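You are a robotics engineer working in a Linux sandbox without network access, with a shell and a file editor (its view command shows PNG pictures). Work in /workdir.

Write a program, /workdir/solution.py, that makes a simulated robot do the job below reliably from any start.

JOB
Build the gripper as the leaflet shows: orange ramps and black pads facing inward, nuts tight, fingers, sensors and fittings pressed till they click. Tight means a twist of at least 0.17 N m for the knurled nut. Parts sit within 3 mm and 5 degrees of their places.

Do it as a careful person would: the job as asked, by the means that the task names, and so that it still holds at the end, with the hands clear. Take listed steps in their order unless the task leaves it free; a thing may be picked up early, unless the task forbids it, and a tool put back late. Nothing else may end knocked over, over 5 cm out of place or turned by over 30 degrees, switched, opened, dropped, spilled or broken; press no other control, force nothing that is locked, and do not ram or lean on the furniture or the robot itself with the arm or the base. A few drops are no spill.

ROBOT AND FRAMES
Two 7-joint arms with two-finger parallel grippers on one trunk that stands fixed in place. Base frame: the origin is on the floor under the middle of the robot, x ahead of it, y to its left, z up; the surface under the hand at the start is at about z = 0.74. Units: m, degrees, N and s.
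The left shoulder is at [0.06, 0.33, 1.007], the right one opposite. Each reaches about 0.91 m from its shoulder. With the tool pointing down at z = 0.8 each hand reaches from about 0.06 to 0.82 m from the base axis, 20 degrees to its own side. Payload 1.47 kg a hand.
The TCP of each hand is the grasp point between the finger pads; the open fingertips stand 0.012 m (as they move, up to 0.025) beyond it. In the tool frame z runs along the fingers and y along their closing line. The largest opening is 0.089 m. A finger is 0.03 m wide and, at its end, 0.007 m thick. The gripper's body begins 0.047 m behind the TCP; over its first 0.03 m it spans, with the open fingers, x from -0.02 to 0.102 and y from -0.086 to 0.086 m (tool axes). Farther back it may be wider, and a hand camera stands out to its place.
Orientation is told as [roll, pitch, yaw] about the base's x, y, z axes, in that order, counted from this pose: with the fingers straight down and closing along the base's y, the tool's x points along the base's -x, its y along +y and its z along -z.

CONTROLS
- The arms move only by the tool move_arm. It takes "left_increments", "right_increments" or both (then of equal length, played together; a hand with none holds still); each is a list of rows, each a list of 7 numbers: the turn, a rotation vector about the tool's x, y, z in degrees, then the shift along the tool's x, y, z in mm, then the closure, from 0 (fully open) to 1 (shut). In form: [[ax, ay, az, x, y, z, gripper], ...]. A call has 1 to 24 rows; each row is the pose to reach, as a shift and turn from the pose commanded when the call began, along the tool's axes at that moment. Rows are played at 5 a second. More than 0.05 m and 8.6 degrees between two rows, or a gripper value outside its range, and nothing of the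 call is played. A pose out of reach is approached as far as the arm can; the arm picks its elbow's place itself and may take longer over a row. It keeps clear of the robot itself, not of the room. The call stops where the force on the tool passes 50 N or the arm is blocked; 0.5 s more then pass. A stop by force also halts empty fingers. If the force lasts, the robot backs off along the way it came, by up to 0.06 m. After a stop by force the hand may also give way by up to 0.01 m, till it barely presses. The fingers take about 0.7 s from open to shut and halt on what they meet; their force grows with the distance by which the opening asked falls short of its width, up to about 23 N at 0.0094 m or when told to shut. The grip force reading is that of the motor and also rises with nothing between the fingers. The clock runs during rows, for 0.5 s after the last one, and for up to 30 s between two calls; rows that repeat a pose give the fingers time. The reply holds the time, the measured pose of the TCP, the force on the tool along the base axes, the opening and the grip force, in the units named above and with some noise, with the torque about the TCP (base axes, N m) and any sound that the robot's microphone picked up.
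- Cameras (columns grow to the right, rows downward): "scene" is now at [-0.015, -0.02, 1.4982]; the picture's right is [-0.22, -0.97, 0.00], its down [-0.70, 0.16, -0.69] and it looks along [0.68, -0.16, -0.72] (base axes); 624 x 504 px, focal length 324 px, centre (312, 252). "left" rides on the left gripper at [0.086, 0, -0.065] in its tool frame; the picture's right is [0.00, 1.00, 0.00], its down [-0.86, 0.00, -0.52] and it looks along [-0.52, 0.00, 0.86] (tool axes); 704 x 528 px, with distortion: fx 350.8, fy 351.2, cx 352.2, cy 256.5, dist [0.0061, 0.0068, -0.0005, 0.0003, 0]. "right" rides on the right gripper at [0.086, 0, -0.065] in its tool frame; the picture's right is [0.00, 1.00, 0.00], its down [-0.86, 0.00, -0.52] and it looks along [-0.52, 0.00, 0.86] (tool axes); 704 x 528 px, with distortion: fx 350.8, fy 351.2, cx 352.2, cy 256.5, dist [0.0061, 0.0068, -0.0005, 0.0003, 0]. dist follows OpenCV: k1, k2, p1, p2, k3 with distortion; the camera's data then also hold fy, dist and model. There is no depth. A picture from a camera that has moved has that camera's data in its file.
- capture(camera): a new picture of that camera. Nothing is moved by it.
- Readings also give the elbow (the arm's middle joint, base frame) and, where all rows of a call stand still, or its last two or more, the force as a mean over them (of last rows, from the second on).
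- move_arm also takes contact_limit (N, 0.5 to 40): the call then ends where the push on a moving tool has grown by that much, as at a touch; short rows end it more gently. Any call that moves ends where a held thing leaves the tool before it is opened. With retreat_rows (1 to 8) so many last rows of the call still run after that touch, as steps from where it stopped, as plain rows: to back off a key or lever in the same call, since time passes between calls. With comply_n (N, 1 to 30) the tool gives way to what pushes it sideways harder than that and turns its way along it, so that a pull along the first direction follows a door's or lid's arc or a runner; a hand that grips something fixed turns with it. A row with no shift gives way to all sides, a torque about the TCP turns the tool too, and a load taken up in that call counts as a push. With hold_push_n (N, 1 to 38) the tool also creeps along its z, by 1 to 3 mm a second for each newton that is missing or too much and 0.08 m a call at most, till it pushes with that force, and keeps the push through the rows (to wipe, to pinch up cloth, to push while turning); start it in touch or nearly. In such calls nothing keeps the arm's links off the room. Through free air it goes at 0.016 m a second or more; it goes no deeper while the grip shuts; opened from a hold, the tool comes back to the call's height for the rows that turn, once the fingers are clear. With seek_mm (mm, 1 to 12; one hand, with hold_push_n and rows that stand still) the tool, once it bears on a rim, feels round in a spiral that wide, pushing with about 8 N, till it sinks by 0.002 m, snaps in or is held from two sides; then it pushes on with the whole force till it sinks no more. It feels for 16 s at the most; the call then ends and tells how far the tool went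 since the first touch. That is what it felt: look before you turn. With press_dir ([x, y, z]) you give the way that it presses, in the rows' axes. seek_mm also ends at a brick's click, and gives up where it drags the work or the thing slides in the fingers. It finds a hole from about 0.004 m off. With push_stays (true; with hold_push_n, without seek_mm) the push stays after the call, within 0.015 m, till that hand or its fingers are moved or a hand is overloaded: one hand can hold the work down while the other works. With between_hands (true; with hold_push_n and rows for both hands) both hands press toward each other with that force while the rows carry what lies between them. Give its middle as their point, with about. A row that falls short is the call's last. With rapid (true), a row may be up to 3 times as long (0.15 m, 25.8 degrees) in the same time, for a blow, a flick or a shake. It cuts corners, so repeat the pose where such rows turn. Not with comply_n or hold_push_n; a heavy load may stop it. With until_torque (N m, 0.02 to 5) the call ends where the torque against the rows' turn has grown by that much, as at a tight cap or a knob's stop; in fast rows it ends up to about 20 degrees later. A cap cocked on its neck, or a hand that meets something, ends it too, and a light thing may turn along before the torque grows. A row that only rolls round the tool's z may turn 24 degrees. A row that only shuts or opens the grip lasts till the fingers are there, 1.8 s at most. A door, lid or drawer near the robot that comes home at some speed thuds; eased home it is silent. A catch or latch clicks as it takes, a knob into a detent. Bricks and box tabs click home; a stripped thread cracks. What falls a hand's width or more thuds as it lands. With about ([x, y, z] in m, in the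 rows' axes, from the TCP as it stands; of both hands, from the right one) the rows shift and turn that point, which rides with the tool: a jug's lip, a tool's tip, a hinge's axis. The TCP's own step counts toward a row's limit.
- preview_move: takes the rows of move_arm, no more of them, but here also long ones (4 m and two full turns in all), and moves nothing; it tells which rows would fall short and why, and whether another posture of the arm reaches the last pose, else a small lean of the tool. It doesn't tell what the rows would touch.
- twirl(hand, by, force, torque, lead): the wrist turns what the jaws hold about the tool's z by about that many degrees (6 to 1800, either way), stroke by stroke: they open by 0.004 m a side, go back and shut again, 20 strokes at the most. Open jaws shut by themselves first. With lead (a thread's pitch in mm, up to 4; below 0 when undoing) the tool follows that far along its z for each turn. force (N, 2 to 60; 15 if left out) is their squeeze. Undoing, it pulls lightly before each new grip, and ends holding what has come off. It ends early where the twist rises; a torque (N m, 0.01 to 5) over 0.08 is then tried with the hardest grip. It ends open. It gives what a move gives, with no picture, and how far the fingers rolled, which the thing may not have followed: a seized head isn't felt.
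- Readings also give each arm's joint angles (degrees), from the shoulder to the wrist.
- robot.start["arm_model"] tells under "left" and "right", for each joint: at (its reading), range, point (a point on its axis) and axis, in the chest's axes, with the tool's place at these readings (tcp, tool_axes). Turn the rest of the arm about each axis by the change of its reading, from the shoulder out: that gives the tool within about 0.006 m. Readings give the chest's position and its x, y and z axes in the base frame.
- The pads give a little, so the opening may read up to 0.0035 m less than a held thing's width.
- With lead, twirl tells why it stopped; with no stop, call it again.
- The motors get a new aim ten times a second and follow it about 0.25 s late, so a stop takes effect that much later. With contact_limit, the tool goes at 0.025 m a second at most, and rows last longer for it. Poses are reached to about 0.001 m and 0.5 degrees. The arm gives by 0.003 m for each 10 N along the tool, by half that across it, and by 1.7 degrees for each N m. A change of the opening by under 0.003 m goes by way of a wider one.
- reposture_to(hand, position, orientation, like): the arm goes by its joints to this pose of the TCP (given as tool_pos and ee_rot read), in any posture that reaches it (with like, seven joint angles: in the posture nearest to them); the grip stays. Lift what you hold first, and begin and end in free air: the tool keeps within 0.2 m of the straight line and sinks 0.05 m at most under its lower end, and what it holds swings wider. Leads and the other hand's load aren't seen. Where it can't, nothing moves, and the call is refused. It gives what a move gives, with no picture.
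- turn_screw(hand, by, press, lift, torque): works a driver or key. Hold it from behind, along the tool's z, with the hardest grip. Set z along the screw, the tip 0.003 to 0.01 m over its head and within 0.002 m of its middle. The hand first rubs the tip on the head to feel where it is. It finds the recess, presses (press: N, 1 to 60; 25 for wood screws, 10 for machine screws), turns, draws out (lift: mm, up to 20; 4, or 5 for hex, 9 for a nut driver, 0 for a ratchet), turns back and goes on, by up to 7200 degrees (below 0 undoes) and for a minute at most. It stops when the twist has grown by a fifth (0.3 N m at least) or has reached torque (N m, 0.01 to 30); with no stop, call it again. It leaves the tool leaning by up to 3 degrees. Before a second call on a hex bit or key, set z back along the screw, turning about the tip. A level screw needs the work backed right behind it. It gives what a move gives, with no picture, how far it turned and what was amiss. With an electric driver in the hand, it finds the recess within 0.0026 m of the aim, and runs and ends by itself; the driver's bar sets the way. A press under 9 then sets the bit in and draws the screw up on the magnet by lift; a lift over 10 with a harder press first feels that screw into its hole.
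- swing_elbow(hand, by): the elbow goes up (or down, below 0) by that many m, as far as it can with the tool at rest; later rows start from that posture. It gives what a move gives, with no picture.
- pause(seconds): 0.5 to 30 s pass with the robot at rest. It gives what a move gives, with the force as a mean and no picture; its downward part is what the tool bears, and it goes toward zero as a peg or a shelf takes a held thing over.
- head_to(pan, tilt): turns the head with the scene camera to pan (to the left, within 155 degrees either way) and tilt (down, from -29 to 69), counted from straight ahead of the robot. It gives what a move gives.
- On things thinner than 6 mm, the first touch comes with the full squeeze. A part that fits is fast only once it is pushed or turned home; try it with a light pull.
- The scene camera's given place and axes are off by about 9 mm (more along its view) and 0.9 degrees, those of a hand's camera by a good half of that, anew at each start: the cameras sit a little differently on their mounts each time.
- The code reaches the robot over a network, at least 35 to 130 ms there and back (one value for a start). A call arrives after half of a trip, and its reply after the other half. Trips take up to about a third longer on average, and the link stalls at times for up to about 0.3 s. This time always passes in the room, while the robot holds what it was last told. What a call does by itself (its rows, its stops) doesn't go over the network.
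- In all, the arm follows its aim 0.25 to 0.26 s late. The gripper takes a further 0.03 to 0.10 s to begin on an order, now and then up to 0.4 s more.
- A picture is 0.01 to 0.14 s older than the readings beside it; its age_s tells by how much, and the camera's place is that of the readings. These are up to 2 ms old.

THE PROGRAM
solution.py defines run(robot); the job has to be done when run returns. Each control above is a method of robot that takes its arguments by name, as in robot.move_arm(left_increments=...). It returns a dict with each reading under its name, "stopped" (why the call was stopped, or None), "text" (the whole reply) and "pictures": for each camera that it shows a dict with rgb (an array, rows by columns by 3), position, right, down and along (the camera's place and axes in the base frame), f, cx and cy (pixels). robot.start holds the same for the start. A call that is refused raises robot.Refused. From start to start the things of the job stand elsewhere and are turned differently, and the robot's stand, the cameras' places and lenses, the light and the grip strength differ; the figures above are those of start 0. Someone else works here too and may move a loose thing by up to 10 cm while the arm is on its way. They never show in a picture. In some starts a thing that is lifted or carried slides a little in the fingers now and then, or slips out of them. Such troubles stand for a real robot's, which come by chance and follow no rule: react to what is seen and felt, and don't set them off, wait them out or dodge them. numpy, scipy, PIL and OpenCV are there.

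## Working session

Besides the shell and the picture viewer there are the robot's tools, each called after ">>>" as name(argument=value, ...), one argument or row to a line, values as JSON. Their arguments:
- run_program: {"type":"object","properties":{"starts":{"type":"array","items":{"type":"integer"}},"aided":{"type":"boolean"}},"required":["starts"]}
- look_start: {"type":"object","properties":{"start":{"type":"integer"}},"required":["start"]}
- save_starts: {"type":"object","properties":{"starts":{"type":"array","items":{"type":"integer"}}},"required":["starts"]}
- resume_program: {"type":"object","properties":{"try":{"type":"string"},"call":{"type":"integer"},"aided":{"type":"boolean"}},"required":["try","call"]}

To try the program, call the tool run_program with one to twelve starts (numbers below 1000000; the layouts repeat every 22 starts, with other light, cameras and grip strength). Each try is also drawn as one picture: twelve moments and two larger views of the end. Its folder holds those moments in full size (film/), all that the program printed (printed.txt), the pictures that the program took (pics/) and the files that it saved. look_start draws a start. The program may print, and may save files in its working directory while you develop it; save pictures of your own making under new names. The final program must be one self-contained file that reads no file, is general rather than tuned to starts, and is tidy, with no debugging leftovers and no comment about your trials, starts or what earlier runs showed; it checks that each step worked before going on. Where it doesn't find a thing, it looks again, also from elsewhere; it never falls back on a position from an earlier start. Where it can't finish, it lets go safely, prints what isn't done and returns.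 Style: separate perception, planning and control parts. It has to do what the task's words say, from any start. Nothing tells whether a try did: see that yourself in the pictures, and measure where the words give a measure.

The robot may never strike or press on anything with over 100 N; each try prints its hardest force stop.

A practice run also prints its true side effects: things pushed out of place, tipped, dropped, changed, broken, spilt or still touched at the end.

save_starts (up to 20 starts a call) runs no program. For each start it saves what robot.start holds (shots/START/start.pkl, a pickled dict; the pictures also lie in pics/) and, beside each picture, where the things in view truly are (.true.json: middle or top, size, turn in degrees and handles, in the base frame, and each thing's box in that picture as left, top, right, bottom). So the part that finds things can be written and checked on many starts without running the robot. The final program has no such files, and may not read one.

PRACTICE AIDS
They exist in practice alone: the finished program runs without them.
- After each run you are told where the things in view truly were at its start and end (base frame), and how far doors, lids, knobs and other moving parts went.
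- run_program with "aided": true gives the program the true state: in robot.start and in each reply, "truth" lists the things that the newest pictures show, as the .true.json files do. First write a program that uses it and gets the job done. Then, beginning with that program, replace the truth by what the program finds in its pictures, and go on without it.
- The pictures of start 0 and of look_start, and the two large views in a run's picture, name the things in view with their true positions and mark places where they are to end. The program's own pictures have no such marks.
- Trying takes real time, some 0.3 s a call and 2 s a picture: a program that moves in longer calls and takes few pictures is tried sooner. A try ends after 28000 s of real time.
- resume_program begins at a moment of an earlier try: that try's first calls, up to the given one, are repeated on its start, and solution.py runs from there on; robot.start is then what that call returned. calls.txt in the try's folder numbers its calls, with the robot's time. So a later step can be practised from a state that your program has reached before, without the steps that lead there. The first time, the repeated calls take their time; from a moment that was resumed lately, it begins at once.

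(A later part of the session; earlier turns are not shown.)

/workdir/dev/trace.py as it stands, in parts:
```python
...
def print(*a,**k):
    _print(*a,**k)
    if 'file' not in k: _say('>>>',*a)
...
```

```bash
cd /workdir && python - <<'EOF'
import numpy as np,glob
np.set_printoptions(precision=2,suppress=True,linewidth=200)
for f in sorted(glob.glob('runs/034*/inn.npy')):
    a=np.load(f);small=a[(a[:,6:9].max(1)<.8)]
    print(f[5:17],len(a),len(small),'rms',np.sqrt((small[:,:6]**2).mean(0)),'max',np.abs(small[:,:3]).max(0),'all max',np.abs(a[:,:6]).max(0))
a=np.load('runs/034_start226/inn.npy');n=np.linalg.norm(a[:,:3],axis=1)
for i in np.flatnonzero((n>2.5)&(a[:,6:9].max(1)<.9)): print(i);print(a[i-2:i+3])
EOF
grep -n -A3 -B3 "61[39]\.\|43[01]\." runs/034_start226/calls.txt | head -40
```

```text
034_start220 205 165 rms [0.92 0.75 0.89 0.12 0.13 0.13] max [3.69 2.15 3.26] all max [4.81 4.5  3.26 0.4  0.44 0.59]
034_start221 110 56 rms [1.48 1.4  1.41 0.16 0.16 0.14] max [3.95 4.7  3.2 ] all max [4.5  4.7  3.5  0.44 0.49 0.5 ]
034_start222 173 130 rms [0.86 0.83 0.86 0.13 0.14 0.15] max [2.67 2.5  2.3 ] all max [2.67 3.6  4.4  0.41 0.4  0.42]
034_start223 179 135 rms [0.54 0.49 0.65 0.13 0.13 0.14] max [1.6  1.81 2.4 ] all max [1.6  1.81 2.4  0.35 0.41 0.38]
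034_start224 208 158 rms [1.17 1.17 1.29 0.14 0.13 0.13] max [3.9  3.71 4.88] all max [3.9  4.1  4.88 0.35 0.35 0.44]
034_start225 143 109 rms [0.93 0.94 0.87 0.13 0.15 0.14] max [2.9  2.99 2.6 ] all max [2.9  3.1  3.45 0.5  0.44 0.4 ]
034_start226 259 202 rms [1.21 1.39 1.42 0.14 0.13 0.12] max [3.96 4.3  5.5 ] all max [3.96 4.3  8.3  0.43 0.42 0.4 ]
034_start227 188 157 rms [0.92 0.91 0.94 0.12 0.13 0.15] max [3.94 3.12 3.46] all max [3.94 3.12 3.46 0.31 0.39 0.42]
034_start228 146 112 rms [0.55 0.5  0.49 0.13 0.14 0.15] max [2.4 1.6 1.9] all max [2.4  1.6  3.39 0.39 0.34 0.44]
034_start229 154 111 rms [0.93 0.83 0.83 0.11 0.13 0.13] max [2.64 2.23 2.8 ] all max [2.84 2.6  2.8  0.5  0.46 0.43]
034_start230 195 155 rms [0.95 0.81 0.87 0.11 0.13 0.14] max [2.74 2.32 2.8 ] all max [2.74 3.57 2.93 0.36 0.41 0.33]
034_start241 191 145 rms [0.79 0.94 1.01 0.14 0.13 0.12] max [2.62 3.5  3.1 ] all max [4.5  3.5  3.6  0.39 0.42 0.44]
2
[[ 3.2  -0.9   1.3  -0.22 -0.04 -0.3   2.71  1.04  2.72  0.3   0.3   0.3 ]
 [-0.52 -0.87 -1.31 -0.1   0.12  0.22  0.62  0.59  0.61  0.09  0.11  0.09]
 [-1.52 -2.1  -3.96  0.06  0.32  0.2   0.53  0.47  0.53  0.07  0.08  0.07]
 [-0.71  0.89  1.28 -0.12  0.05 -0.    0.4   0.39  0.73  0.07  0.07  0.06]
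 [ 0.84  3.48 -0.   -0.08 -0.09 -0.03  0.37  0.36  0.5   0.06  0.06  0.06]]
4
[[-1.52 -2.1  -3.96  0.06  0.32  0.2   0.53  0.47  0.53  0.07  0.08  0.07]
 [-0.71  0.89  1.28 -0.12  0.05 -0.    0.4   0.39  0.73  0.07  0.07  0.06]
 [ 0.84  3.48 -0.   -0.08 -0.09 -0.03  0.37  0.36  0.5   0.06  0.06  0.06]
 [-0.24 -0.86  0.47  0.15  0.31  0.12  0.32  0.7   0.43  0.06  0.06  0.06]
 [ 0.06 -1.57  1.61 -0.2  -0.12 -0.26  0.32  0.5   0.37  0.06  0.06  0.05]]
7
[[-0.24 -0.86  0.47  0.15  0.31  0.12  0.32  0.7   0.43  0.06  0.06  0.06]
 [ 0.06 -1.57  1.61 -0.2  -0.12 -0.26  0.32  0.5   0.37  0.06  0.06  0.05]
 [ 0.33 -2.44  0.7   0.07  0.02 -0.1   0.31  0.41  0.35  0.05  0.06  0.05]
 [-0.96 -1.03  1.86  0.18 -0.   -0.    0.3   0.36  0.33  0.05  0.05  0.05]
 [ 0.58 -0.81  2.6   0.16 -0.1  -0.    0.28  0.33  0.31  0.05  0.05  0.05]]
9
[[ 0.33 -2.44  0.7   0.07  0.02 -0.1   0.31  0.41  0.35  0.05  0.06  0.05]
 [-0.96 -1.03  1.86  0.18 -0.   -0.    0.3   0.36  0.33  0.05  0.05  0.05]
 [ 0.58 -0.81  2.6   0.16 -0.1  -0.    0.28  0.33  0.31  0.05  0.05  0.05]
 [-1.5  -2.8   1.7   0.12 -0.08  0.    0.46  0.35  0.5   0.05  0.05  0.05]
 [-0.12 -0.17 -1.91  0.1   0.33  0.28  2.42  1.09  2.44  0.3   0.3   0.3 ]]
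10
[[-0.96 -1.03  1.86  0.18 -0.   -0.    0.3   0.36  0.33  0.05  0.05  0.05]
 [ 0.58 -0.81  2.6   0.16 -0.1  -0.    0.28  0.33  0.31  0.05  0.05  0.05]
 [-1.5  -2.8   1.7   0.12 -0.08  0.    0.46  0.35  0.5   0.05  0.05  0.05]
 [-0.12 -0.17 -1.91  0.1   0.33  0.28  2.42  1.09  2.44  0.3   0.3   0.3 ]
 [-0.22 -2.03  2.94 -0.    0.02 -0.3   0.73  0.61  0.74  0.1   0.11  0.1 ]]
12
[[-1.5  -2.8   1.7   0.12 -0.08  0.    0.46  0.35  0.5   0.05  0.05  0.05]
 [-0.12 -0.17 -1.91  0.1   0.33  0.28  2.42  1.09  2.44  0.3   0.3   0.3 ]
 [-0.22 -2.03  2.94 -0.    0.02 -0.3   0.73  0.61  0.74  0.1   0.11  0.1 ]
 [ 1.69  1.08  0.38 -0.24  0.03 -0.1   0.46  0.45  0.46  0.07  0.08  0.07]
 [ 0.34  0.19 -1.7  -0.02 -0.09  0.03  0.41  0.4   0.42  0.07  0.07  0.07]]
16
[[ 0.34  0.19 -1.7  -0.02 -0.09  0.03  0.41  0.4   0.42  0.07  0.07  0.07]
 [-0.24  1.43  0.97 -0.04 -0.22 -0.    0.35  0.37  0.38  0.06  0.06  0.06]
 [ 3.96 -2.57 -1.09 -0.1   0.08 -0.08  0.34  0.32  0.34  0.06  0.06  0.06]
 [-2.57  2.11  1.3   0.1  -0.12 -0.13  0.69  0.3   0.33  0.06  0.06  0.05]
 [ 0.34  1.3   2.66 -0.07 -0.1   0.21  0.53  0.29  0.31  0.05  0.06  0.05]]
17
[[-0.24  1.43  0.97 -0.04 -0.22 -0.    0.35  0.37  0.38  0.06  0.06  0.06]
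 [ 3.96 -2.57 -1.09 -0.1   0.08 -0.08  0.34  0.32  0.34  0.06  0.06  0.06]
 [-2.57  2.11  1.3   0.1  -0.12 -0.13  0.69  0.3   0.33  0.06  0.06  0.05]
 [ 0.34  1.3   2.66 -0.07 -0.1   0.21  0.53  0.29  0.31  0.05  0.06  0.05]
 [-1.87  1.48 -2.75  0.19  0.12 -0.06  0.43  0.29  0.68  0.05  0.05  0.05]]
18
[[ 3.96 -2.57 -1.09 -0.1   0.08 -0.08  0.34  0.32  0.34  0.06  0.06  0.06]
 [-2.57  2.11  1.3   0.1  -0.12 -0.13  0.69  0.3   0.33  0.06  0.06  0.05]
 [ 0.34  1.3   2.66 -0.07 -0.1   0.21  0.53  0.29  0.31  0.05  0.06  0.05]
 [-1.87  1.48 -2.75  0.19  0.12 -0.06  0.43  0.29  0.68  0.05  0.05  0.05]
 [-2.53  1.06 -1.85  0.19  0.12  0.03  0.38  0.29  0.49  0.05  0.05  0.05]]
19
[[-2.57  2.11  1.3   0.1  -0.12 -0.13  0.69  0.3   0.33  0.06  0.06  0.05]
 [ 0.34  1.3   2.66 -0.07 -0.1   0.21  0.53  0.29  0.31  0.05  0.06  0.05]
 [-1.87  1.48 -2.75  0.19  0.12 -0.06  0.43  0.29  0.68  0.05  0.05  0.05]
 [-2.53  1.06 -1.85  0.19  0.12  0.03  0.38  0.29  0.49  0.05  0.05  0.05]
 [-2.33 -0.04  0.05  0.19  0.12 -0.07  0.34  0.27  0.41  0.05  0.05  0.05]]
20
[[ 0.34  1.3   2.66 -0.07 -0.1   0.21  0.53  0.29  0.31  0.05  0.06  0.05]
 [-1.87  1.48 -2.75  0.19  0.12 -0.06  0.43  0.29  0.68  0.05  0.05  0.05]
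 [-2.53  1.06 -1.85  0.19  0.12  0.03  0.38  0.29  0.49  0.05  0.05  0.05]
 [-2.33 -0.04  0.05  0.19  0.12 -0.07  0.34  0.27  0.41  0.05  0.05  0.05]
 [-1.07  0.63 -0.26  0.16  0.09 -0.06  0.32  0.27  0.37  0.06  0.06  0.05]]
35
[[ 1.5  -0.5   0.9  -0.31 -0.05 -0.1   0.55  0.32  0.56  0.06  0.06  0.06]
 [ 0.61  3.39 -1.91 -0.28  0.03  0.15  2.05  1.34  2.01  0.3   0.3   0.3 ]
 [-1.13 -2.65  1.39  0.28 -0.03  0.09  0.63  0.61  0.61  0.1   0.11  0.1 ]
 [-0.03 -1.65  0.29  0.28 -0.03  0.09  0.47  0.46  0.46  0.08  0.08  0.08]
 [ 1.19  0.08  0.06  0.21 -0.02  0.07  0.4   0.39  0.4   0.07  0.07  0.07]]
45
[[ 0.07  1.7  -1.18 -0.05  0.08 -0.13  0.41  0.39  0.41  0.07  0.07  0.06]
 [-0.54 -0.31  1.79 -0.19 -0.05 -0.12  0.35  0.37  0.38  0.06  0.06  0.06]
 [ 0.77  0.49  2.93  0.01 -0.02  0.1   0.34  0.32  0.34  0.06  0.06  0.06]
 [ 0.46  0.9  -1.68 -0.37  0.08 -0.1   0.32  0.3   0.69  0.06  0.06  0.05]
 [-0.73 -0.65 -0.29 -0.23 -0.17  0.02  0.31  0.28  0.53  0.05  0.06  0.05]]
49
[[-0.73 -0.65 -0.29 -0.23 -0.17  0.02  0.31  0.28  0.53  0.05  0.06  0.05]
 [ 0.3  -0.57  0.4  -0.19 -0.14  0.01  0.29  0.27  0.42  0.05  0.05  0.05]
 [ 3.7  -0.5   0.5   0.12  0.08 -0.1   0.45  0.3   0.53  0.05  0.05  0.05]
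 [-2.73  2.71 -1.59 -0.31  0.31  0.05  2.52  1.09  2.54  0.3   0.3   0.3 ]
 [-0.26 -0.45  1.46  0.1  -0.06 -0.07  0.72  0.61  0.74  0.09  0.11  0.09]]
53
[[-0.26 -0.45  1.46  0.1  -0.06 -0.07  0.72  0.61  0.74  0.09  0.11  0.09]
 [-0.12  1.    0.6   0.16 -0.12  0.    0.46  0.45  0.46  0.07  0.08  0.07]
 [-0.52 -2.78  0.22  0.02  0.01 -0.    0.42  0.4   0.42  0.07  0.07  0.06]
 [-0.21 -0.11 -0.61  0.1  -0.2  -0.1   0.35  0.37  0.38  0.06  0.06  0.06]
 [ 2.92 -0.68  1.48  0.29  0.06  0.07  0.34  0.32  0.34  0.06  0.06  0.06]]
55
[[-0.52 -2.78  0.22  0.02  0.01 -0.    0.42  0.4   0.42  0.07  0.07  0.06]
 [-0.21 -0.11 -0.61  0.1  -0.2  -0.1   0.35  0.37  0.38  0.06  0.06  0.06]
 [ 2.92 -0.68  1.48  0.29  0.06  0.07  0.34  0.32  0.34  0.06  0.06  0.06]
 [-1.23  0.2  -1.48 -0.22 -0.07 -0.    0.69  0.3   0.33  0.05  0.06  0.05]
 [-0.83 -2.02 -1.72 -0.02 -0.01  0.1   0.52  0.29  0.31  0.05  0.06  0.05]]
57
[[ 2.92 -0.68  1.48  0.29  0.06  0.07  0.34  0.32  0.34  0.06  0.06  0.06]
 [-1.23  0.2  -1.48 -0.22 -0.07 -0.    0.69  0.3   0.33  0.05  0.06  0.05]
 [-0.83 -2.02 -1.72 -0.02 -0.01  0.1   0.52  0.29  0.31  0.05  0.06  0.05]
 [-0.75  2.02  0.09  0.08  0.06  0.05  0.45  0.28  0.32  0.05  0.05  0.05]
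 [ 0.67  1.23  0.1   0.06  0.05  0.05  0.38  0.27  0.29  0.05  0.05  0.05]]
62
[[-0.4  -0.8   0.2   0.02 -0.1  -0.    0.47  0.29  0.44  0.05  0.05  0.05]
 [ 0.47  0.95 -3.09 -0.02  0.22  0.4   2.43  1.09  2.44  0.3   0.3   0.3 ]
 [ 1.05 -2.02  1.26 -0.33 -0.09 -0.18  0.72  0.61  0.73  0.1   0.11  0.1 ]
 [ 0.73  0.76  2.   -0.18 -0.09  0.2   0.46  0.45  0.46  0.07  0.08  0.07]
 [ 0.17 -0.81  0.22  0.02  0.1  -0.03  0.42  0.4   0.43  0.07  0.07  0.07]]
66
[[ 0.17 -0.81  0.22  0.02  0.1  -0.03  0.42  0.4   0.43  0.07  0.07  0.07]
 [ 0.38  0.65  1.09  0.1   0.14 -0.2   0.35  0.37  0.38  0.06  0.06  0.06]
 [ 0.37  3.36  0.53  0.17  0.11 -0.12  0.34  0.32  0.34  0.06  0.06  0.06]
 [-0.01 -2.87  1.52 -0.21  0.21  0.03  0.32  0.69  0.33  0.06  0.06  0.05]
 [-1.61 -0.38 -1.12 -0.07 -0.19 -0.18  0.31  0.5   0.31  0.05  0.06  0.05]]
67
[[ 0.38  0.65  1.09  0.1   0.14 -0.2   0.35  0.37  0.38  0.06  0.06  0.06]
 [ 0.37  3.36  0.53  0.17  0.11 -0.12  0.34  0.32  0.34  0.06  0.06  0.06]
 [-0.01 -2.87  1.52 -0.21  0.21  0.03  0.32  0.69  0.33  0.06  0.06  0.05]
 [-1.61 -0.38 -1.12 -0.07 -0.19 -0.18  0.31  0.5   0.31  0.05  0.06  0.05]
 [-0.79 -0.45  0.2  -0.05 -0.16 -0.16  0.29  0.41  0.29  0.05  0.05  0.05]]
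70
[[-1.61 -0.38 -1.12 -0.07 -0.19 -0.18  0.31  0.5   0.31  0.05  0.06  0.05]
 [-0.79 -0.45  0.2  -0.05 -0.16 -0.16  0.29  0.41  0.29  0.05  0.05  0.05]
 [ 0.   -1.1  -2.3   0.03  0.2   0.2   0.46  0.4   0.48  0.05  0.05  0.05]
 [-1.27 -1.83 -2.59 -0.25 -0.07  0.13  2.52  1.08  2.54  0.3   0.3   0.3 ]
 [ 0.59 -0.72  0.46  0.05  0.24  0.17  0.74  0.61  0.76  0.09  0.11  0.09]]
73
[[-1.27 -1.83 -2.59 -0.25 -0.07  0.13  2.52  1.08  2.54  0.3   0.3   0.3 ]
 [ 0.59 -0.72  0.46  0.05  0.24  0.17  0.74  0.61  0.76  0.09  0.11  0.09]
 [ 1.16  2.74  0.9   0.02  0.    0.    0.46  0.46  0.47  0.07  0.08  0.07]
 [-2.61  2.33 -0.38 -0.03  0.12  0.13  0.41  0.39  0.41  0.06  0.07  0.06]
 [-0.86  0.98 -0.41  0.16 -0.18 -0.08  0.35  0.37  0.38  0.06  0.06  0.06]]
74
[[ 0.59 -0.72  0.46  0.05  0.24  0.17  0.74  0.61  0.76  0.09  0.11  0.09]
 [ 1.16  2.74  0.9   0.02  0.    0.    0.46  0.46  0.47  0.07  0.08  0.07]
 [-2.61  2.33 -0.38 -0.03  0.12  0.13  0.41  0.39  0.41  0.06  0.07  0.06]
 [-0.86  0.98 -0.41  0.16 -0.18 -0.08  0.35  0.37  0.38  0.06  0.06  0.06]
 [-0.63  0.16  1.73 -0.28 -0.12  0.14  0.34  0.32  0.34  0.06  0.06  0.06]]
82
[[ 0.24  0.3   0.49  0.14 -0.01 -0.02  0.32  0.28  0.31  0.05  0.05  0.05]
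 [-0.49  0.14  0.06  0.12 -0.01 -0.02  0.3   0.27  0.29  0.05  0.06  0.05]
 [-3.35  0.13 -0.39 -0.1   0.1   0.13  0.33  0.27  0.33  0.06  0.06  0.06]
 [ 2.15 -1.17 -0.64 -0.1   0.1   0.13  0.69  0.26  0.3   0.05  0.06  0.06]
 [ 1.4   0.7  -0.06  0.    0.    0.    1.03  1.03  1.01  0.3   0.3   0.3 ]]
83
[[-0.49  0.14  0.06  0.12 -0.01 -0.02  0.3   0.27  0.29  0.05  0.06  0.05]
 [-3.35  0.13 -0.39 -0.1   0.1   0.13  0.33  0.27  0.33  0.06  0.06  0.06]
 [ 2.15 -1.17 -0.64 -0.1   0.1   0.13  0.69  0.26  0.3   0.05  0.06  0.06]
 [ 1.4   0.7  -0.06  0.    0.    0.    1.03  1.03  1.01  0.3   0.3   0.3 ]
 [-2.08 -3.14  1.23  0.1  -0.17 -0.03  0.58  0.6   0.6   0.11  0.11  0.11]]
85
[[ 2.15 -1.17 -0.64 -0.1   0.1   0.13  0.69  0.26  0.3   0.05  0.06  0.06]
 [ 1.4   0.7  -0.06  0.    0.    0.    1.03  1.03  1.01  0.3   0.3   0.3 ]
 [-2.08 -3.14  1.23  0.1  -0.17 -0.03  0.58  0.6   0.6   0.11  0.11  0.11]
 [ 0.19  0.66 -0.27  0.1  -0.17 -0.04  0.47  0.47  0.46  0.08  0.08  0.08]
 [-0.82  0.03 -0.62  0.06 -0.12 -0.03  0.39  0.4   0.39  0.07  0.07  0.07]]
90
[[ 0.23  1.2   0.79 -0.29  0.21  0.15  0.37  0.43  0.44  0.07  0.07  0.07]
 [-0.97 -0.8  -0.25  0.25  0.2   0.12  0.35  0.38  2.04  0.07  0.07  0.07]
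 [-0.73 -3.48  1.5   0.19  0.15  0.09  0.34  0.36  0.67  0.06  0.06  0.06]
 [ 0.2   4.3  -1.1  -0.21  0.06  0.    0.52  0.69  0.62  0.06  0.06  0.06]
 [-1.17 -1.04  3.92 -0.03  0.09  0.1   3.93  1.27  3.86  0.3   0.3   0.3 ]]
91
[[-0.97 -0.8  -0.25  0.25  0.2   0.12  0.35  0.38  2.04  0.07  0.07  0.07]
 [-0.73 -3.48  1.5   0.19  0.15  0.09  0.34  0.36  0.67  0.06  0.06  0.06]
 [ 0.2   4.3  -1.1  -0.21  0.06  0.    0.52  0.69  0.62  0.06  0.06  0.06]
 [-1.17 -1.04  3.92 -0.03  0.09  0.1   3.93  1.27  3.86  0.3   0.3   0.3 ]
 [ 1.82  1.   -2.48 -0.03  0.09  0.19  0.68  0.6   2.1   0.08  0.11  0.08]]
96
[[ 0.82 -0.6  -0.48 -0.03  0.09  0.19  0.48  0.46  0.67  0.07  0.09  0.07]
 [ 0.5  -0.33  0.   -0.03  0.06  0.13  0.43  0.41  0.49  0.06  0.07  0.06]
 [-0.2   3.6  -2.   -0.1   0.02  0.    0.75  0.37  0.8   0.06  0.06  0.06]
 [ 0.96 -0.5   0.51 -0.09 -0.09  0.02  2.43  1.09  2.45  0.3   0.3   0.3 ]
 [ 0.5   3.15 -3.64  0.19  0.13 -0.15  0.73  0.61  0.74  0.1   0.11  0.1 ]]
98
[[-0.2   3.6  -2.   -0.1   0.02  0.    0.75  0.37  0.8   0.06  0.06  0.06]
 [ 0.96 -0.5   0.51 -0.09 -0.09  0.02  2.43  1.09  2.45  0.3   0.3   0.3 ]
 [ 0.5   3.15 -3.64  0.19  0.13 -0.15  0.73  0.61  0.74  0.1   0.11  0.1 ]
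 [-0.62 -2.32  3.1  -0.02  0.02 -0.2   0.46  0.45  0.74  0.08  0.08  0.07]
 [-0.64 -1.76  1.42 -0.02  0.    0.1   0.41  0.4   0.51  0.07  0.07  0.07]]
99
[[ 0.96 -0.5   0.51 -0.09 -0.09  0.02  2.43  1.09  2.45  0.3   0.3   0.3 ]
 [ 0.5   3.15 -3.64  0.19  0.13 -0.15  0.73  0.61  0.74  0.1   0.11  0.1 ]
 [-0.62 -2.32  3.1  -0.02  0.02 -0.2   0.46  0.45  0.74  0.08  0.08  0.07]
 [-0.64 -1.76  1.42 -0.02  0.    0.1   0.41  0.4   0.51  0.07  0.07  0.07]
 [ 0.83 -0.71  0.69  0.02  0.07  0.1   0.35  0.37  0.43  0.06  0.06  0.06]]
110
[[ 1.1   0.07  2.06  0.23  0.37  0.03  0.74  0.61  0.75  0.09  0.11  0.09]
 [-0.26 -0.33  1.3   0.08  0.14  0.3   0.46  0.45  0.46  0.07  0.08  0.07]
 [-1.71  2.38  0.42 -0.16  0.12  0.13  0.41  0.39  0.41  0.06  0.07  0.06]
 [-0.22 -0.05 -1.41 -0.    0.18 -0.1   0.35  0.37  0.38  0.06  0.06  0.06]
 [-0.16  1.87 -1.37 -0.1  -0.01  0.02  0.34  0.32  0.34  0.06  0.06  0.06]]
116
[[ 0.81  0.9   0.18  0.17 -0.03  0.1   0.31  0.29  0.31  0.05  0.06  0.05]
 [ 0.25  0.68 -0.8   0.15 -0.02  0.08  0.29  0.27  0.29  0.05  0.05  0.05]
 [-2.2  -2.9  -1.3   0.    0.    0.1   0.47  0.3   0.49  0.05  0.05  0.05]
 [-1.94 -0.26  3.52 -0.14 -0.   -0.02  3.92  1.27  3.85  0.3   0.3   0.3 ]
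 [ 3.84  0.16  0.82 -0.14 -0.   -0.02  0.67  0.6   0.65  0.08  0.11  0.08]]
118
[[-2.2  -2.9  -1.3   0.    0.    0.1   0.47  0.3   0.49  0.05  0.05  0.05]
 [-1.94 -0.26  3.52 -0.14 -0.   -0.02  3.92  1.27  3.85  0.3   0.3   0.3 ]
 [ 3.84  0.16  0.82 -0.14 -0.   -0.02  0.67  0.6   0.65  0.08  0.11  0.08]
 [-0.26  0.66  0.52 -0.14 -0.   -0.02  0.69  0.46  0.47  0.07  0.08  0.07]
 [-0.53  1.09 -0.48 -0.18 -0.07 -0.02  0.51  0.39  0.4   0.06  0.07  0.07]]
121
[[-0.26  0.66  0.52 -0.14 -0.   -0.02  0.69  0.46  0.47  0.07  0.08  0.07]
 [-0.53  1.09 -0.48 -0.18 -0.07 -0.02  0.51  0.39  0.4   0.06  0.07  0.07]
 [-3.33  2.35 -1.5   0.22 -0.04  0.13  0.48  0.39  0.44  0.06  0.07  0.06]
 [ 1.47  0.55 -0.4   0.22 -0.04  0.13  0.69  0.34  0.37  0.06  0.06  0.06]
 [ 1.3   1.3   0.2   0.03 -0.1   0.    1.03  1.03  1.01  0.3   0.3   0.3 ]]
124
[[ 1.47  0.55 -0.4   0.22 -0.04  0.13  0.69  0.34  0.37  0.06  0.06  0.06]
 [ 1.3   1.3   0.2   0.03 -0.1   0.    1.03  1.03  1.01  0.3   0.3   0.3 ]
 [ 0.94  2.03 -1.4   0.01 -0.02  0.    0.61  0.61  0.58  0.11  0.11  0.11]
 [ 0.5  -3.7  -1.1  -0.02 -0.1  -0.1   0.83  0.54  0.85  0.08  0.08  0.08]
 [ 0.28 -2.94 -4.28  0.1   0.   -0.03  2.42  1.64  2.52  0.3   0.3   0.3 ]]
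125
[[ 1.3   1.3   0.2   0.03 -0.1   0.    1.03  1.03  1.01  0.3   0.3   0.3 ]
 [ 0.94  2.03 -1.4   0.01 -0.02  0.    0.61  0.61  0.58  0.11  0.11  0.11]
 [ 0.5  -3.7  -1.1  -0.02 -0.1  -0.1   0.83  0.54  0.85  0.08  0.08  0.08]
 [ 0.28 -2.94 -4.28  0.1   0.   -0.03  2.42  1.64  2.52  0.3   0.3   0.3 ]
 [-0.98  2.39  2.42  0.1  -0.1  -0.03  0.64  0.61  0.62  0.1   0.11  0.09]]
127
[[ 0.5  -3.7  -1.1  -0.02 -0.1  -0.1   0.83  0.54  0.85  0.08  0.08  0.08]
 [ 0.28 -2.94 -4.28  0.1   0.   -0.03  2.42  1.64  2.52  0.3   0.3   0.3 ]
 [-0.98  2.39  2.42  0.1  -0.1  -0.03  0.64  0.61  0.62  0.1   0.11  0.09]
 [-0.58  1.49  1.82  0.1  -0.1  -0.03  0.47  0.46  0.46  0.08  0.08  0.08]
 [ 0.37  1.02  0.23  0.05 -0.07 -0.03  0.4   0.4   0.4   0.07  0.07  0.07]]
130
[[-0.58  1.49  1.82  0.1  -0.1  -0.03  0.47  0.46  0.46  0.08  0.08  0.08]
 [ 0.37  1.02  0.23  0.05 -0.07 -0.03  0.4   0.4   0.4   0.07  0.07  0.07]
 [-0.98  3.83  2.    0.    0.    0.03  0.38  0.35  0.38  0.06  0.07  0.06]
 [-0.38 -1.87  0.4   0.03  0.1  -0.07  0.34  0.69  0.33  0.06  0.06  0.06]
 [-0.4   0.5   0.7   0.    0.    0.    1.02  1.02  2.24  0.3   0.3   0.3 ]]
134
[[-0.4   0.5   0.7   0.    0.    0.    1.02  1.02  2.24  0.3   0.3   0.3 ]
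 [-0.27  1.84 -1.4  -0.02 -0.09  0.    0.61  0.61  0.67  0.11  0.11  0.11]
 [ 0.6  -2.7   2.9   0.02 -0.1  -0.    0.85  0.54  0.89  0.08  0.08  0.08]
 [ 1.55 -1.31 -4.59  0.12 -0.07  0.27  3.13  1.24  3.05  0.3   0.3   0.3 ]
 [-2.11  1.74  3.01  0.02 -0.07 -0.31  0.66  0.6   0.63  0.09  0.11  0.09]]
136
[[ 0.6  -2.7   2.9   0.02 -0.1  -0.    0.85  0.54  0.89  0.08  0.08  0.08]
 [ 1.55 -1.31 -4.59  0.12 -0.07  0.27  3.13  1.24  3.05  0.3   0.3   0.3 ]
 [-2.11  1.74  3.01  0.02 -0.07 -0.31  0.66  0.6   0.63  0.09  0.11  0.09]
 [-0.31  1.34  2.21  0.02 -0.07 -0.31  0.47  0.46  0.47  0.07  0.08  0.07]
 [-0.31  0.04  1.01  0.02 -0.07  0.09  0.4   0.39  0.4   0.07  0.07  0.07]]
137
[[ 1.55 -1.31 -4.59  0.12 -0.07  0.27  3.13  1.24  3.05  0.3   0.3   0.3 ]
 [-2.11  1.74  3.01  0.02 -0.07 -0.31  0.66  0.6   0.63  0.09  0.11  0.09]
 [-0.31  1.34  2.21  0.02 -0.07 -0.31  0.47  0.46  0.47  0.07  0.08  0.07]
 [-0.31  0.04  1.01  0.02 -0.07  0.09  0.4   0.39  0.4   0.07  0.07  0.07]
 [-2.54 -0.27 -0.4  -0.08  0.25  0.07  0.38  0.37  0.35  0.06  0.07  0.06]]
139
[[-0.31  1.34  2.21  0.02 -0.07 -0.31  0.47  0.46  0.47  0.07  0.08  0.07]
 [-0.31  0.04  1.01  0.02 -0.07  0.09  0.4   0.39  0.4   0.07  0.07  0.07]
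 [-2.54 -0.27 -0.4  -0.08  0.25  0.07  0.38  0.37  0.35  0.06  0.07  0.06]
 [-0.9   1.7   5.5  -0.18  0.13  0.    0.61  0.34  0.59  0.06  0.06  0.06]
 [ 0.66 -1.85 -0.19  0.43 -0.22 -0.07  2.43  1.09  2.45  0.3   0.3   0.3 ]]
140
[[-0.31  0.04  1.01  0.02 -0.07  0.09  0.4   0.39  0.4   0.07  0.07  0.07]
 [-2.54 -0.27 -0.4  -0.08  0.25  0.07  0.38  0.37  0.35  0.06  0.07  0.06]
 [-0.9   1.7   5.5  -0.18  0.13  0.    0.61  0.34  0.59  0.06  0.06  0.06]
 [ 0.66 -1.85 -0.19  0.43 -0.22 -0.07  2.43  1.09  2.45  0.3   0.3   0.3 ]
 [-0.97  2.48 -2.84 -0.16 -0.13  0.05  0.73  0.61  0.75  0.1   0.11  0.1 ]]
142
[[-0.9   1.7   5.5  -0.18  0.13  0.    0.61  0.34  0.59  0.06  0.06  0.06]
 [ 0.66 -1.85 -0.19  0.43 -0.22 -0.07  2.43  1.09  2.45  0.3   0.3   0.3 ]
 [-0.97  2.48 -2.84 -0.16 -0.13  0.05  0.73  0.61  0.75  0.1   0.11  0.1 ]
 [-0.77  1.42  1.   -0.12  0.05  0.2   0.46  0.45  0.46  0.07  0.08  0.07]
 [ 0.45  0.33  0.52 -0.14  0.08 -0.03  0.41  0.39  0.41  0.07  0.07  0.06]]
146
[[ 0.45  0.33  0.52 -0.14  0.08 -0.03  0.41  0.39  0.41  0.07  0.07  0.06]
 [-2.22 -0.62  0.79 -0.2  -0.02 -0.12  0.35  0.37  0.38  0.06  0.06  0.06]
 [ 1.13  0.58  2.33  0.07  0.19 -0.02  0.34  0.32  0.34  0.06  0.06  0.06]
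 [ 0.03 -0.64  1.62 -0.05 -0.18  0.13  0.32  0.3   0.33  0.06  0.06  0.05]
 [ 0.07 -0.41 -0.72  0.11  0.12 -0.01  0.31  0.29  0.31  0.05  0.06  0.05]]
152
[[ 0.8   1.1  -1.6   0.08 -0.12  0.    0.46  0.3   0.48  0.05  0.05  0.05]
 [ 1.76 -1.65 -0.89 -0.1   0.01 -0.08  2.52  1.09  2.54  0.3   0.3   0.3 ]
 [ 0.69 -2.11  3.46  0.19  0.02  0.15  0.73  0.6   0.74  0.09  0.11  0.09]
 [-0.02  2.95 -0.6   0.05  0.3   0.4   0.46  0.45  0.46  0.07  0.08  0.07]
 [ 0.61 -0.01 -1.88 -0.09  0.08  0.13  0.41  0.69  0.42  0.07  0.07  0.06]]
153
[[ 1.76 -1.65 -0.89 -0.1   0.01 -0.08  2.52  1.09  2.54  0.3   0.3   0.3 ]
 [ 0.69 -2.11  3.46  0.19  0.02  0.15  0.73  0.6   0.74  0.09  0.11  0.09]
 [-0.02  2.95 -0.6   0.05  0.3   0.4   0.46  0.45  0.46  0.07  0.08  0.07]
 [ 0.61 -0.01 -1.88 -0.09  0.08  0.13  0.41  0.69  0.42  0.07  0.07  0.06]
 [-1.74 -1.96  1.39  0.16 -0.18  0.11  0.35  0.51  0.38  0.06  0.06  0.06]]
155
[[-0.02  2.95 -0.6   0.05  0.3   0.4   0.46  0.45  0.46  0.07  0.08  0.07]
 [ 0.61 -0.01 -1.88 -0.09  0.08  0.13  0.41  0.69  0.42  0.07  0.07  0.06]
 [-1.74 -1.96  1.39  0.16 -0.18  0.11  0.35  0.51  0.38  0.06  0.06  0.06]
 [ 0.38 -1.42  0.88 -0.1  -0.04 -0.19  0.34  0.41  0.34  0.06  0.06  0.06]
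 [-1.97  0.05 -1.28 -0.    0.2   0.13  0.32  0.36  0.33  0.06  0.06  0.05]]
158
[[ 0.38 -1.42  0.88 -0.1  -0.04 -0.19  0.34  0.41  0.34  0.06  0.06  0.06]
 [-1.97  0.05 -1.28 -0.    0.2   0.13  0.32  0.36  0.33  0.06  0.06  0.05]
 [ 0.79  1.53 -3.32 -0.02 -0.    0.1   0.31  0.33  0.31  0.05  0.06  0.05]
 [-1.36 -1.34  3.33 -0.01  0.25 -0.21  0.3   0.34  0.72  0.06  0.06  0.06]
 [-1.07  0.68  1.13 -0.01  0.25  0.09  0.3   0.32  0.51  0.05  0.06  0.05]]
159
[[-1.97  0.05 -1.28 -0.    0.2   0.13  0.32  0.36  0.33  0.06  0.06  0.05]
 [ 0.79  1.53 -3.32 -0.02 -0.    0.1   0.31  0.33  0.31  0.05  0.06  0.05]
 [-1.36 -1.34  3.33 -0.01  0.25 -0.21  0.3   0.34  0.72  0.06  0.06  0.06]
 [-1.07  0.68  1.13 -0.01  0.25  0.09  0.3   0.32  0.51  0.05  0.06  0.05]
 [-0.14  0.08  1.61 -0.01 -0.31  0.18  0.28  0.3   0.42  0.06  0.06  0.06]]
162
[[-1.07  0.68  1.13 -0.01  0.25  0.09  0.3   0.32  0.51  0.05  0.06  0.05]
 [-0.14  0.08  1.61 -0.01 -0.31  0.18  0.28  0.3   0.42  0.06  0.06  0.06]
 [ 1.73  0.53  1.79 -0.   -0.2   0.03  0.27  0.3   0.39  0.06  0.06  0.05]
 [ 1.23  0.63  0.99 -0.   -0.2   0.03  0.26  0.28  0.34  0.05  0.05  0.05]
 [ 1.2   0.6  -1.1   0.    0.    0.    1.02  1.02  2.24  0.3   0.3   0.3 ]]
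175
[[-0.28  0.67  0.62 -0.    0.    0.11  0.31  0.31  0.49  0.06  0.06  0.06]
 [ 0.56 -0.43  0.12 -0.   -0.    0.09  0.3   0.3   0.41  0.06  0.06  0.06]
 [ 2.07  1.38  0.8  -0.07  0.35  0.23  0.29  0.3   0.38  0.06  0.06  0.06]
 [ 0.17  0.18 -0.5  -0.07  0.35  0.13  0.28  0.28  0.34  0.06  0.06  0.06]
 [-0.03  0.18 -0.1  -0.21  0.35 -0.27  1.    1.    1.    0.3   0.3   0.3 ]]
183
[[ 0.5  -0.1  -0.2   0.    0.    0.    1.02  1.02  1.    0.3   0.3   0.3 ]
 [-1.74  0.67 -0.9  -0.   -0.    0.    0.6   0.6   0.58  0.11  0.11  0.11]
 [ 3.5  -0.8   1.1  -0.12 -0.08  0.1   0.82  0.53  0.85  0.08  0.08  0.08]
 [ 1.02  1.22  1.51  0.22 -0.05 -0.05  1.89  2.12  2.42  0.3   0.3   0.3 ]
 [-1.68 -1.48 -0.59 -0.22  0.05 -0.01  0.62  0.63  0.62  0.1   0.1   0.1 ]]
186
[[ 1.02  1.22  1.51  0.22 -0.05 -0.05  1.89  2.12  2.42  0.3   0.3   0.3 ]
 [-1.68 -1.48 -0.59 -0.22  0.05 -0.01  0.62  0.63  0.62  0.1   0.1   0.1 ]
 [-0.86 -0.85 -2.32 -0.11  0.01 -0.01  0.46  0.46  0.47  0.08  0.08  0.08]
 [ 2.92 -0.56 -1.69 -0.12  0.27 -0.05  0.44  0.5   0.54  0.07  0.07  0.07]
 [-1.98  0.04 -1.53 -0.08  0.18 -0.07  0.7   0.41  2.04  0.07  0.07  0.07]]
187
[[-1.68 -1.48 -0.59 -0.22  0.05 -0.01  0.62  0.63  0.62  0.1   0.1   0.1 ]
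 [-0.86 -0.85 -2.32 -0.11  0.01 -0.01  0.46  0.46  0.47  0.08  0.08  0.08]
 [ 2.92 -0.56 -1.69 -0.12  0.27 -0.05  0.44  0.5   0.54  0.07  0.07  0.07]
 [-1.98  0.04 -1.53 -0.08  0.18 -0.07  0.7   0.41  2.04  0.07  0.07  0.07]
 [-2.97 -0.34 -0.18  0.23  0.19  0.2   0.5   0.36  0.67  0.06  0.06  0.06]]
189
[[ 2.92 -0.56 -1.69 -0.12  0.27 -0.05  0.44  0.5   0.54  0.07  0.07  0.07]
 [-1.98  0.04 -1.53 -0.08  0.18 -0.07  0.7   0.41  2.04  0.07  0.07  0.07]
 [-2.97 -0.34 -0.18  0.23  0.19  0.2   0.5   0.36  0.67  0.06  0.06  0.06]
 [-0.44  0.25  0.42  0.23  0.19  0.21  0.41  0.33  0.49  0.06  0.06  0.06]
 [-1.    0.11 -0.02  0.18  0.16  0.17  0.37  0.31  0.41  0.06  0.06  0.06]]
199
[[ 0.68  0.57  0.05  0.07  0.21  0.23  1.    1.    1.    0.3   0.3   0.3 ]
 [-0.8   0.3  -0.6   0.    0.    0.    1.02  1.02  1.    0.3   0.3   0.3 ]
 [ 1.57 -1.67  1.22 -0.09  0.05 -0.21  0.59  0.59  0.59  0.11  0.11  0.11]
 [ 0.78  0.65  0.42 -0.05 -0.09 -0.21  0.47  0.47  0.45  0.08  0.08  0.08]
 [-0.96  0.28 -0.72 -0.04 -0.05 -0.15  0.39  0.39  0.39  0.07  0.07  0.07]]
205
[[-0.11 -0.06 -0.3  -0.1  -0.    0.13  0.34  0.33  0.34  0.06  0.06  0.06]
 [ 0.1   1.2  -0.3   0.    0.    0.    1.02  1.02  2.24  0.3   0.3   0.3 ]
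 [-0.58  1.61 -1.98 -0.19  0.12  0.19  0.7   0.61  0.8   0.11  0.11  0.11]
 [ 0.7  -2.46  0.12 -0.19  0.12  0.09  0.49  0.47  0.51  0.08  0.08  0.08]
 [-0.5  -1.06  1.12 -0.19  0.12  0.19  0.4   0.39  0.42  0.07  0.07  0.07]]
206
[[ 0.1   1.2  -0.3   0.    0.    0.    1.02  1.02  2.24  0.3   0.3   0.3 ]
 [-0.58  1.61 -1.98 -0.19  0.12  0.19  0.7   0.61  0.8   0.11  0.11  0.11]
 [ 0.7  -2.46  0.12 -0.19  0.12  0.09  0.49  0.47  0.51  0.08  0.08  0.08]
 [-0.5  -1.06  1.12 -0.19  0.12  0.19  0.4   0.39  0.42  0.07  0.07  0.07]
 [ 1.   -1.1   0.5  -0.13  0.09  0.15  0.36  0.36  0.37  0.07  0.07  0.07]]
227
[[-2.22 -1.96  1.02 -0.01 -0.09  0.03  0.29  0.28  2.03  0.06  0.06  0.06]
 [-0.3  -0.03  1.6  -0.01 -0.07  0.03  0.29  0.29  0.67  0.06  0.06  0.06]
 [-2.4   1.4  -2.5   0.05 -0.31  0.    0.58  0.32  0.74  0.06  0.06  0.06]
 [-0.24 -0.62  0.72 -0.    0.    0.14  2.62  1.42  2.65  0.3   0.3   0.3 ]
 [ 0.14  0.41 -1.78 -0.    0.   -0.25  0.65  0.61  0.63  0.09  0.11  0.09]]
238
[[-0.48  0.57 -0.95 -0.13 -0.15 -0.11  0.67  0.6   0.65  0.08  0.11  0.08]
 [ 0.24 -0.25 -0.09 -0.18 -0.16 -0.07  0.48  0.46  0.48  0.07  0.09  0.07]
 [-1.19 -2.12 -1.61  0.3   0.    0.13  0.42  0.43  0.46  0.06  0.07  0.06]
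 [-0.79  1.18  0.59  0.3   0.    0.13  0.36  0.37  0.38  0.06  0.06  0.06]
 [-1.16  1.44  0.17 -0.11  0.    0.13  0.35  0.35  0.36  0.07  0.07  0.07]]
241
[[-0.79  1.18  0.59  0.3   0.    0.13  0.36  0.37  0.38  0.06  0.06  0.06]
 [-1.16  1.44  0.17 -0.11  0.    0.13  0.35  0.35  0.36  0.07  0.07  0.07]
 [-1.16  3.49  0.5  -0.08  0.    0.09  0.33  0.33  0.33  0.06  0.06  0.06]
 [-0.9   2.4   3.3  -0.04 -0.2  -0.2   0.59  0.71  0.61  0.06  0.06  0.06]
 [ 0.7  -0.27  0.78  0.23  0.28 -0.03  2.95  1.25  2.92  0.3   0.3   0.3 ]]
242
[[-1.16  1.44  0.17 -0.11  0.    0.13  0.35  0.35  0.36  0.07  0.07  0.07]
 [-1.16  3.49  0.5  -0.08  0.    0.09  0.33  0.33  0.33  0.06  0.06  0.06]
 [-0.9   2.4   3.3  -0.04 -0.2  -0.2   0.59  0.71  0.61  0.06  0.06  0.06]
 [ 0.7  -0.27  0.78  0.23  0.28 -0.03  2.95  1.25  2.92  0.3   0.3   0.3 ]
 [ 0.91  0.42 -0.42 -0.1  -0.03 -0.04  0.65  0.6   0.63  0.09  0.11  0.09]]
248
[[ 0.03  0.72 -0.6  -0.06  0.13 -0.1   0.48  0.39  0.48  0.07  0.07  0.07]
 [-0.17 -1.28 -0.1   0.03  0.09 -0.1   0.41  0.36  2.04  0.07  0.07  0.07]
 [ 0.51 -0.75  4.9   0.02  0.07 -0.08  0.37  0.34  0.67  0.06  0.06  0.06]
 [-0.2  -0.9  -8.3   0.    0.    0.1   0.69  0.32  0.96  0.06  0.06  0.06]
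 [ 1.47 -1.68 -0.75  0.    0.    0.2   2.49  1.27  2.37  0.3   0.3   0.3 ]]
251
[[-0.2  -0.9  -8.3   0.    0.    0.1   0.69  0.32  0.96  0.06  0.06  0.06]
 [ 1.47 -1.68 -0.75  0.    0.    0.2   2.49  1.27  2.37  0.3   0.3   0.3 ]
 [-1.34  2.04  1.05  0.    0.    0.12  0.65  0.61  0.62  0.09  0.11  0.1 ]
 [-1.34  0.84  1.05  0.    0.    0.12  0.47  0.46  0.46  0.07  0.08  0.08]
 [-0.4   1.28  0.03 -0.01 -0.01  0.08  0.4   0.39  0.4   0.07  0.07  0.07]]
203-203 421.2 s preview_move
204-204 426.0 s move_arm
205-205 426.1 s capture
206:206 430.7 s move_arm
207:207 431.9 s move_arm
208-208 433.3 s move_arm
209-209 437.6 s move_arm
210-210 439.2 s move_arm
--
294-294 608.7 s move_arm
295-295 609.6 s reposture_to
296-296 609.7 s preview_move
297:297 613.7 s move_arm
298:298 613.8 s capture
299-299 618.4 s move_arm
300:300 619.5 s move_arm
301-301 620.9 s move_arm
302-302 625.3 s move_arm
303-303 626.9 s move_arm
--
551-551 1423.5 s move_arm
552-552 1423.6 s capture
553-553 1428.0 s move_arm
554:554 1430.5 s move_arm
555:555 1430.5 s capture
556-556 1433.4 s move_arm
557-557 1435.0 s move_arm
558-558 1437.0 s move_arm
```

```bash
cd /workdir && ls && wc -l src/* && cat build.sh && cat src/e_body.py
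```

```text
build.sh
dev
layout_stats.py
pics
runs
shots
solution.py
src
start0
v
    18 src/a_head.py
   233 src/b_geometry.py
   236 src/c_models.py
   218 src/d_vision.py
    91 src/e_body.py
   556 src/f_parts.py
   127 src/g_space.py
   350 src/h_plan.py
   233 src/i_control.py
   351 src/j_job.py
  2413 total
#!/bin/bash
# build.sh [extra files]: concatenates src/*.py and the extras into solution.py
cd /workdir; cat src/*.py "$@" > solution.py; python -c "import ast;ast.parse(open('solution.py').read())"; wc -l solution.py


# ======================================================================================================================
# Perception: the body and the cameras
# ======================================================================================================================


def rim_template(yaw, cell):
    """The body from above: bright rims on black, without its mean."""
    fine, reach = 4, int(100 / cell)
    picture, area = (np.zeros((fine * (2 * reach + 1),) * 2, np.float32) for _ in range(2))

    def plan(points):
        return np.rint(fine * ((points @ turn(Z, yaw).T)[:, 1::-1] / cell + reach + 0.5) - 0.5).astype(np.int32)

    for solid in BULK[2:]:
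        cv2.fillConvexPoly(area, cv2.convexHull(plan(solid.points)), 1)
    for rim in RIMS:
        hull = cv2.convexHull(plan(rim.points))
        filled = cv2.fillConvexPoly(np.zeros_like(area), hull, 1)
        picture += filled * cv2.polylines(np.zeros_like(area), [hull], True, 1, int(5.5 * fine / cell))
    picture, area = (cv2.resize(image, None, fx=1 / fine, fy=1 / fine, interpolation=cv2.INTER_AREA)
                     for image in (picture, area))
    return cv2.GaussianBlur(picture, (0, 0), 1.0), (area > 0.5).astype(np.float32)


def upright_step(step):
    """A step of x, y, z and yaw as one of all six."""
    return np.r_[step[:3], 0, 0, step[3]]


def find_body(view, table, near=None, cell=2.0):
    """Searches one picture for the rims of the body. Returns its pose and the share of the rims' edges found there."""
    if near is None:
        xs, ys, yaws = np.arange(250, 1000, cell), np.arange(-550, 550, cell), range(0, 360, 5)
    else:
        xs, ys, yaws = *(near[i, 3] + np.arange(-124, 124, cell) for i in (0, 1)), [bearing(near[:, 0])]
    grid = np.stack([*np.meshgrid(xs, ys, indexing="ij"), np.full((len(xs), len(ys)), table + 54)], axis=-1)
    pixels = view.project(grid).reshape(len(xs), len(ys), 2)
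    grey = np.log(cv2.remap(view.tones.mean(axis=2), pixels.astype(np.float32), None, cv2.INTER_LINEAR) + 12)
    ridges = np.where(view.shows(pixels), grey - cv2.GaussianBlur(grey, (0, 0), 3), 0).astype(np.float32)
    peaks = []
    for yaw in yaws:
        picture, area = rim_template(yaw, cell)
        kernel = (picture - cv2.GaussianBlur(picture, (0, 0), 3)) * area
        energy = cv2.filter2D(ridges ** 2, -1, area) + 0.01 * area.sum()
        match = cv2.filter2D(ridges, -1, kernel) / np.sqrt(energy * (kernel ** 2).sum())
        i, j = np.unravel_index(match.argmax(), match.shape)
        peaks.append((match[i, j], xs[i], ys[j], yaw))
    fits, flips = [], (0, 180) if near is None else (0,)
    for (_, x, y, yaw), flip in itertools.product(sorted(peaks, reverse=True)[:3], flips):
        guess = frame((x, y, table), turn(Z, yaw + flip))
        step, support = fit_edges(BODY, [view], lambda p, v: inverse(v.pose) @ nudged(guess, upright_step(p)),
                                  (5, 5, 8, 3), reaches=(5, 4, 3, 3, 2, 1.5, 1.2))
        pose = nudged(guess, upright_step(step))
        fits.append((support * len(outline(view, BODY, inverse(view.pose) @ pose).pixels) / len(BODY.samples), pose))
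    support, pose = best_of(fits)
    return pose, support


def calibrate(views, body):
    """Finds the body's pose and the cameras' true seats together, from pictures of the body all round.

    Returns the body's pose, and for each mount how many of its pictures agree with the result.
    """
    mounts = list(dict.fromkeys(view.mount for view in views))
    spread = np.r_[20, 20, 10, 3, np.tile((4, 4, 8, 1, 1, 1), len(mounts))]
    sightings = [(view, *find_body(view, body[2, 3], near=body)) for view in views]
    sightings = [(view, inverse(view.pose) @ pose) for view, pose, support in sightings if support > 0.4]

    def seat(x, mount):
        at = 4 + 6 * mounts.index(mount)
        return mount.seat @ nudged(np.eye(4), x[at:at + 6])

    def relative(x, view):
        return inverse(view.tool @ seat(x, view.mount)) @ nudged(body, upright_step(x))

    def misses(x):
        points = BODY.samples[::12, :3]
        pixels = [view.pixels(carry(relative(x, view), points)) - view.pixels(carry(seen, points))
                  for view, seen in sightings]
        return np.r_[np.ravel(pixels), x / spread]

    rough = least_squares(misses, np.zeros(len(spread)), loss="soft_l1").x
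    fine = rough + fit_edges(BODY, views, lambda x, view: relative(rough + x, view), spread,
                             reaches=(3, 2, 1.5, 1.2, 1.2))[0]
    body = nudged(body, upright_step(fine))
    for mount in mounts:
        mount.seat = seat(fine, mount)
    agreeing = [view.mount for view in views if edge_support(BODY, body, [view]) > 0.5]
    return body, {mount: agreeing.count(mount) for mount in mounts}
```

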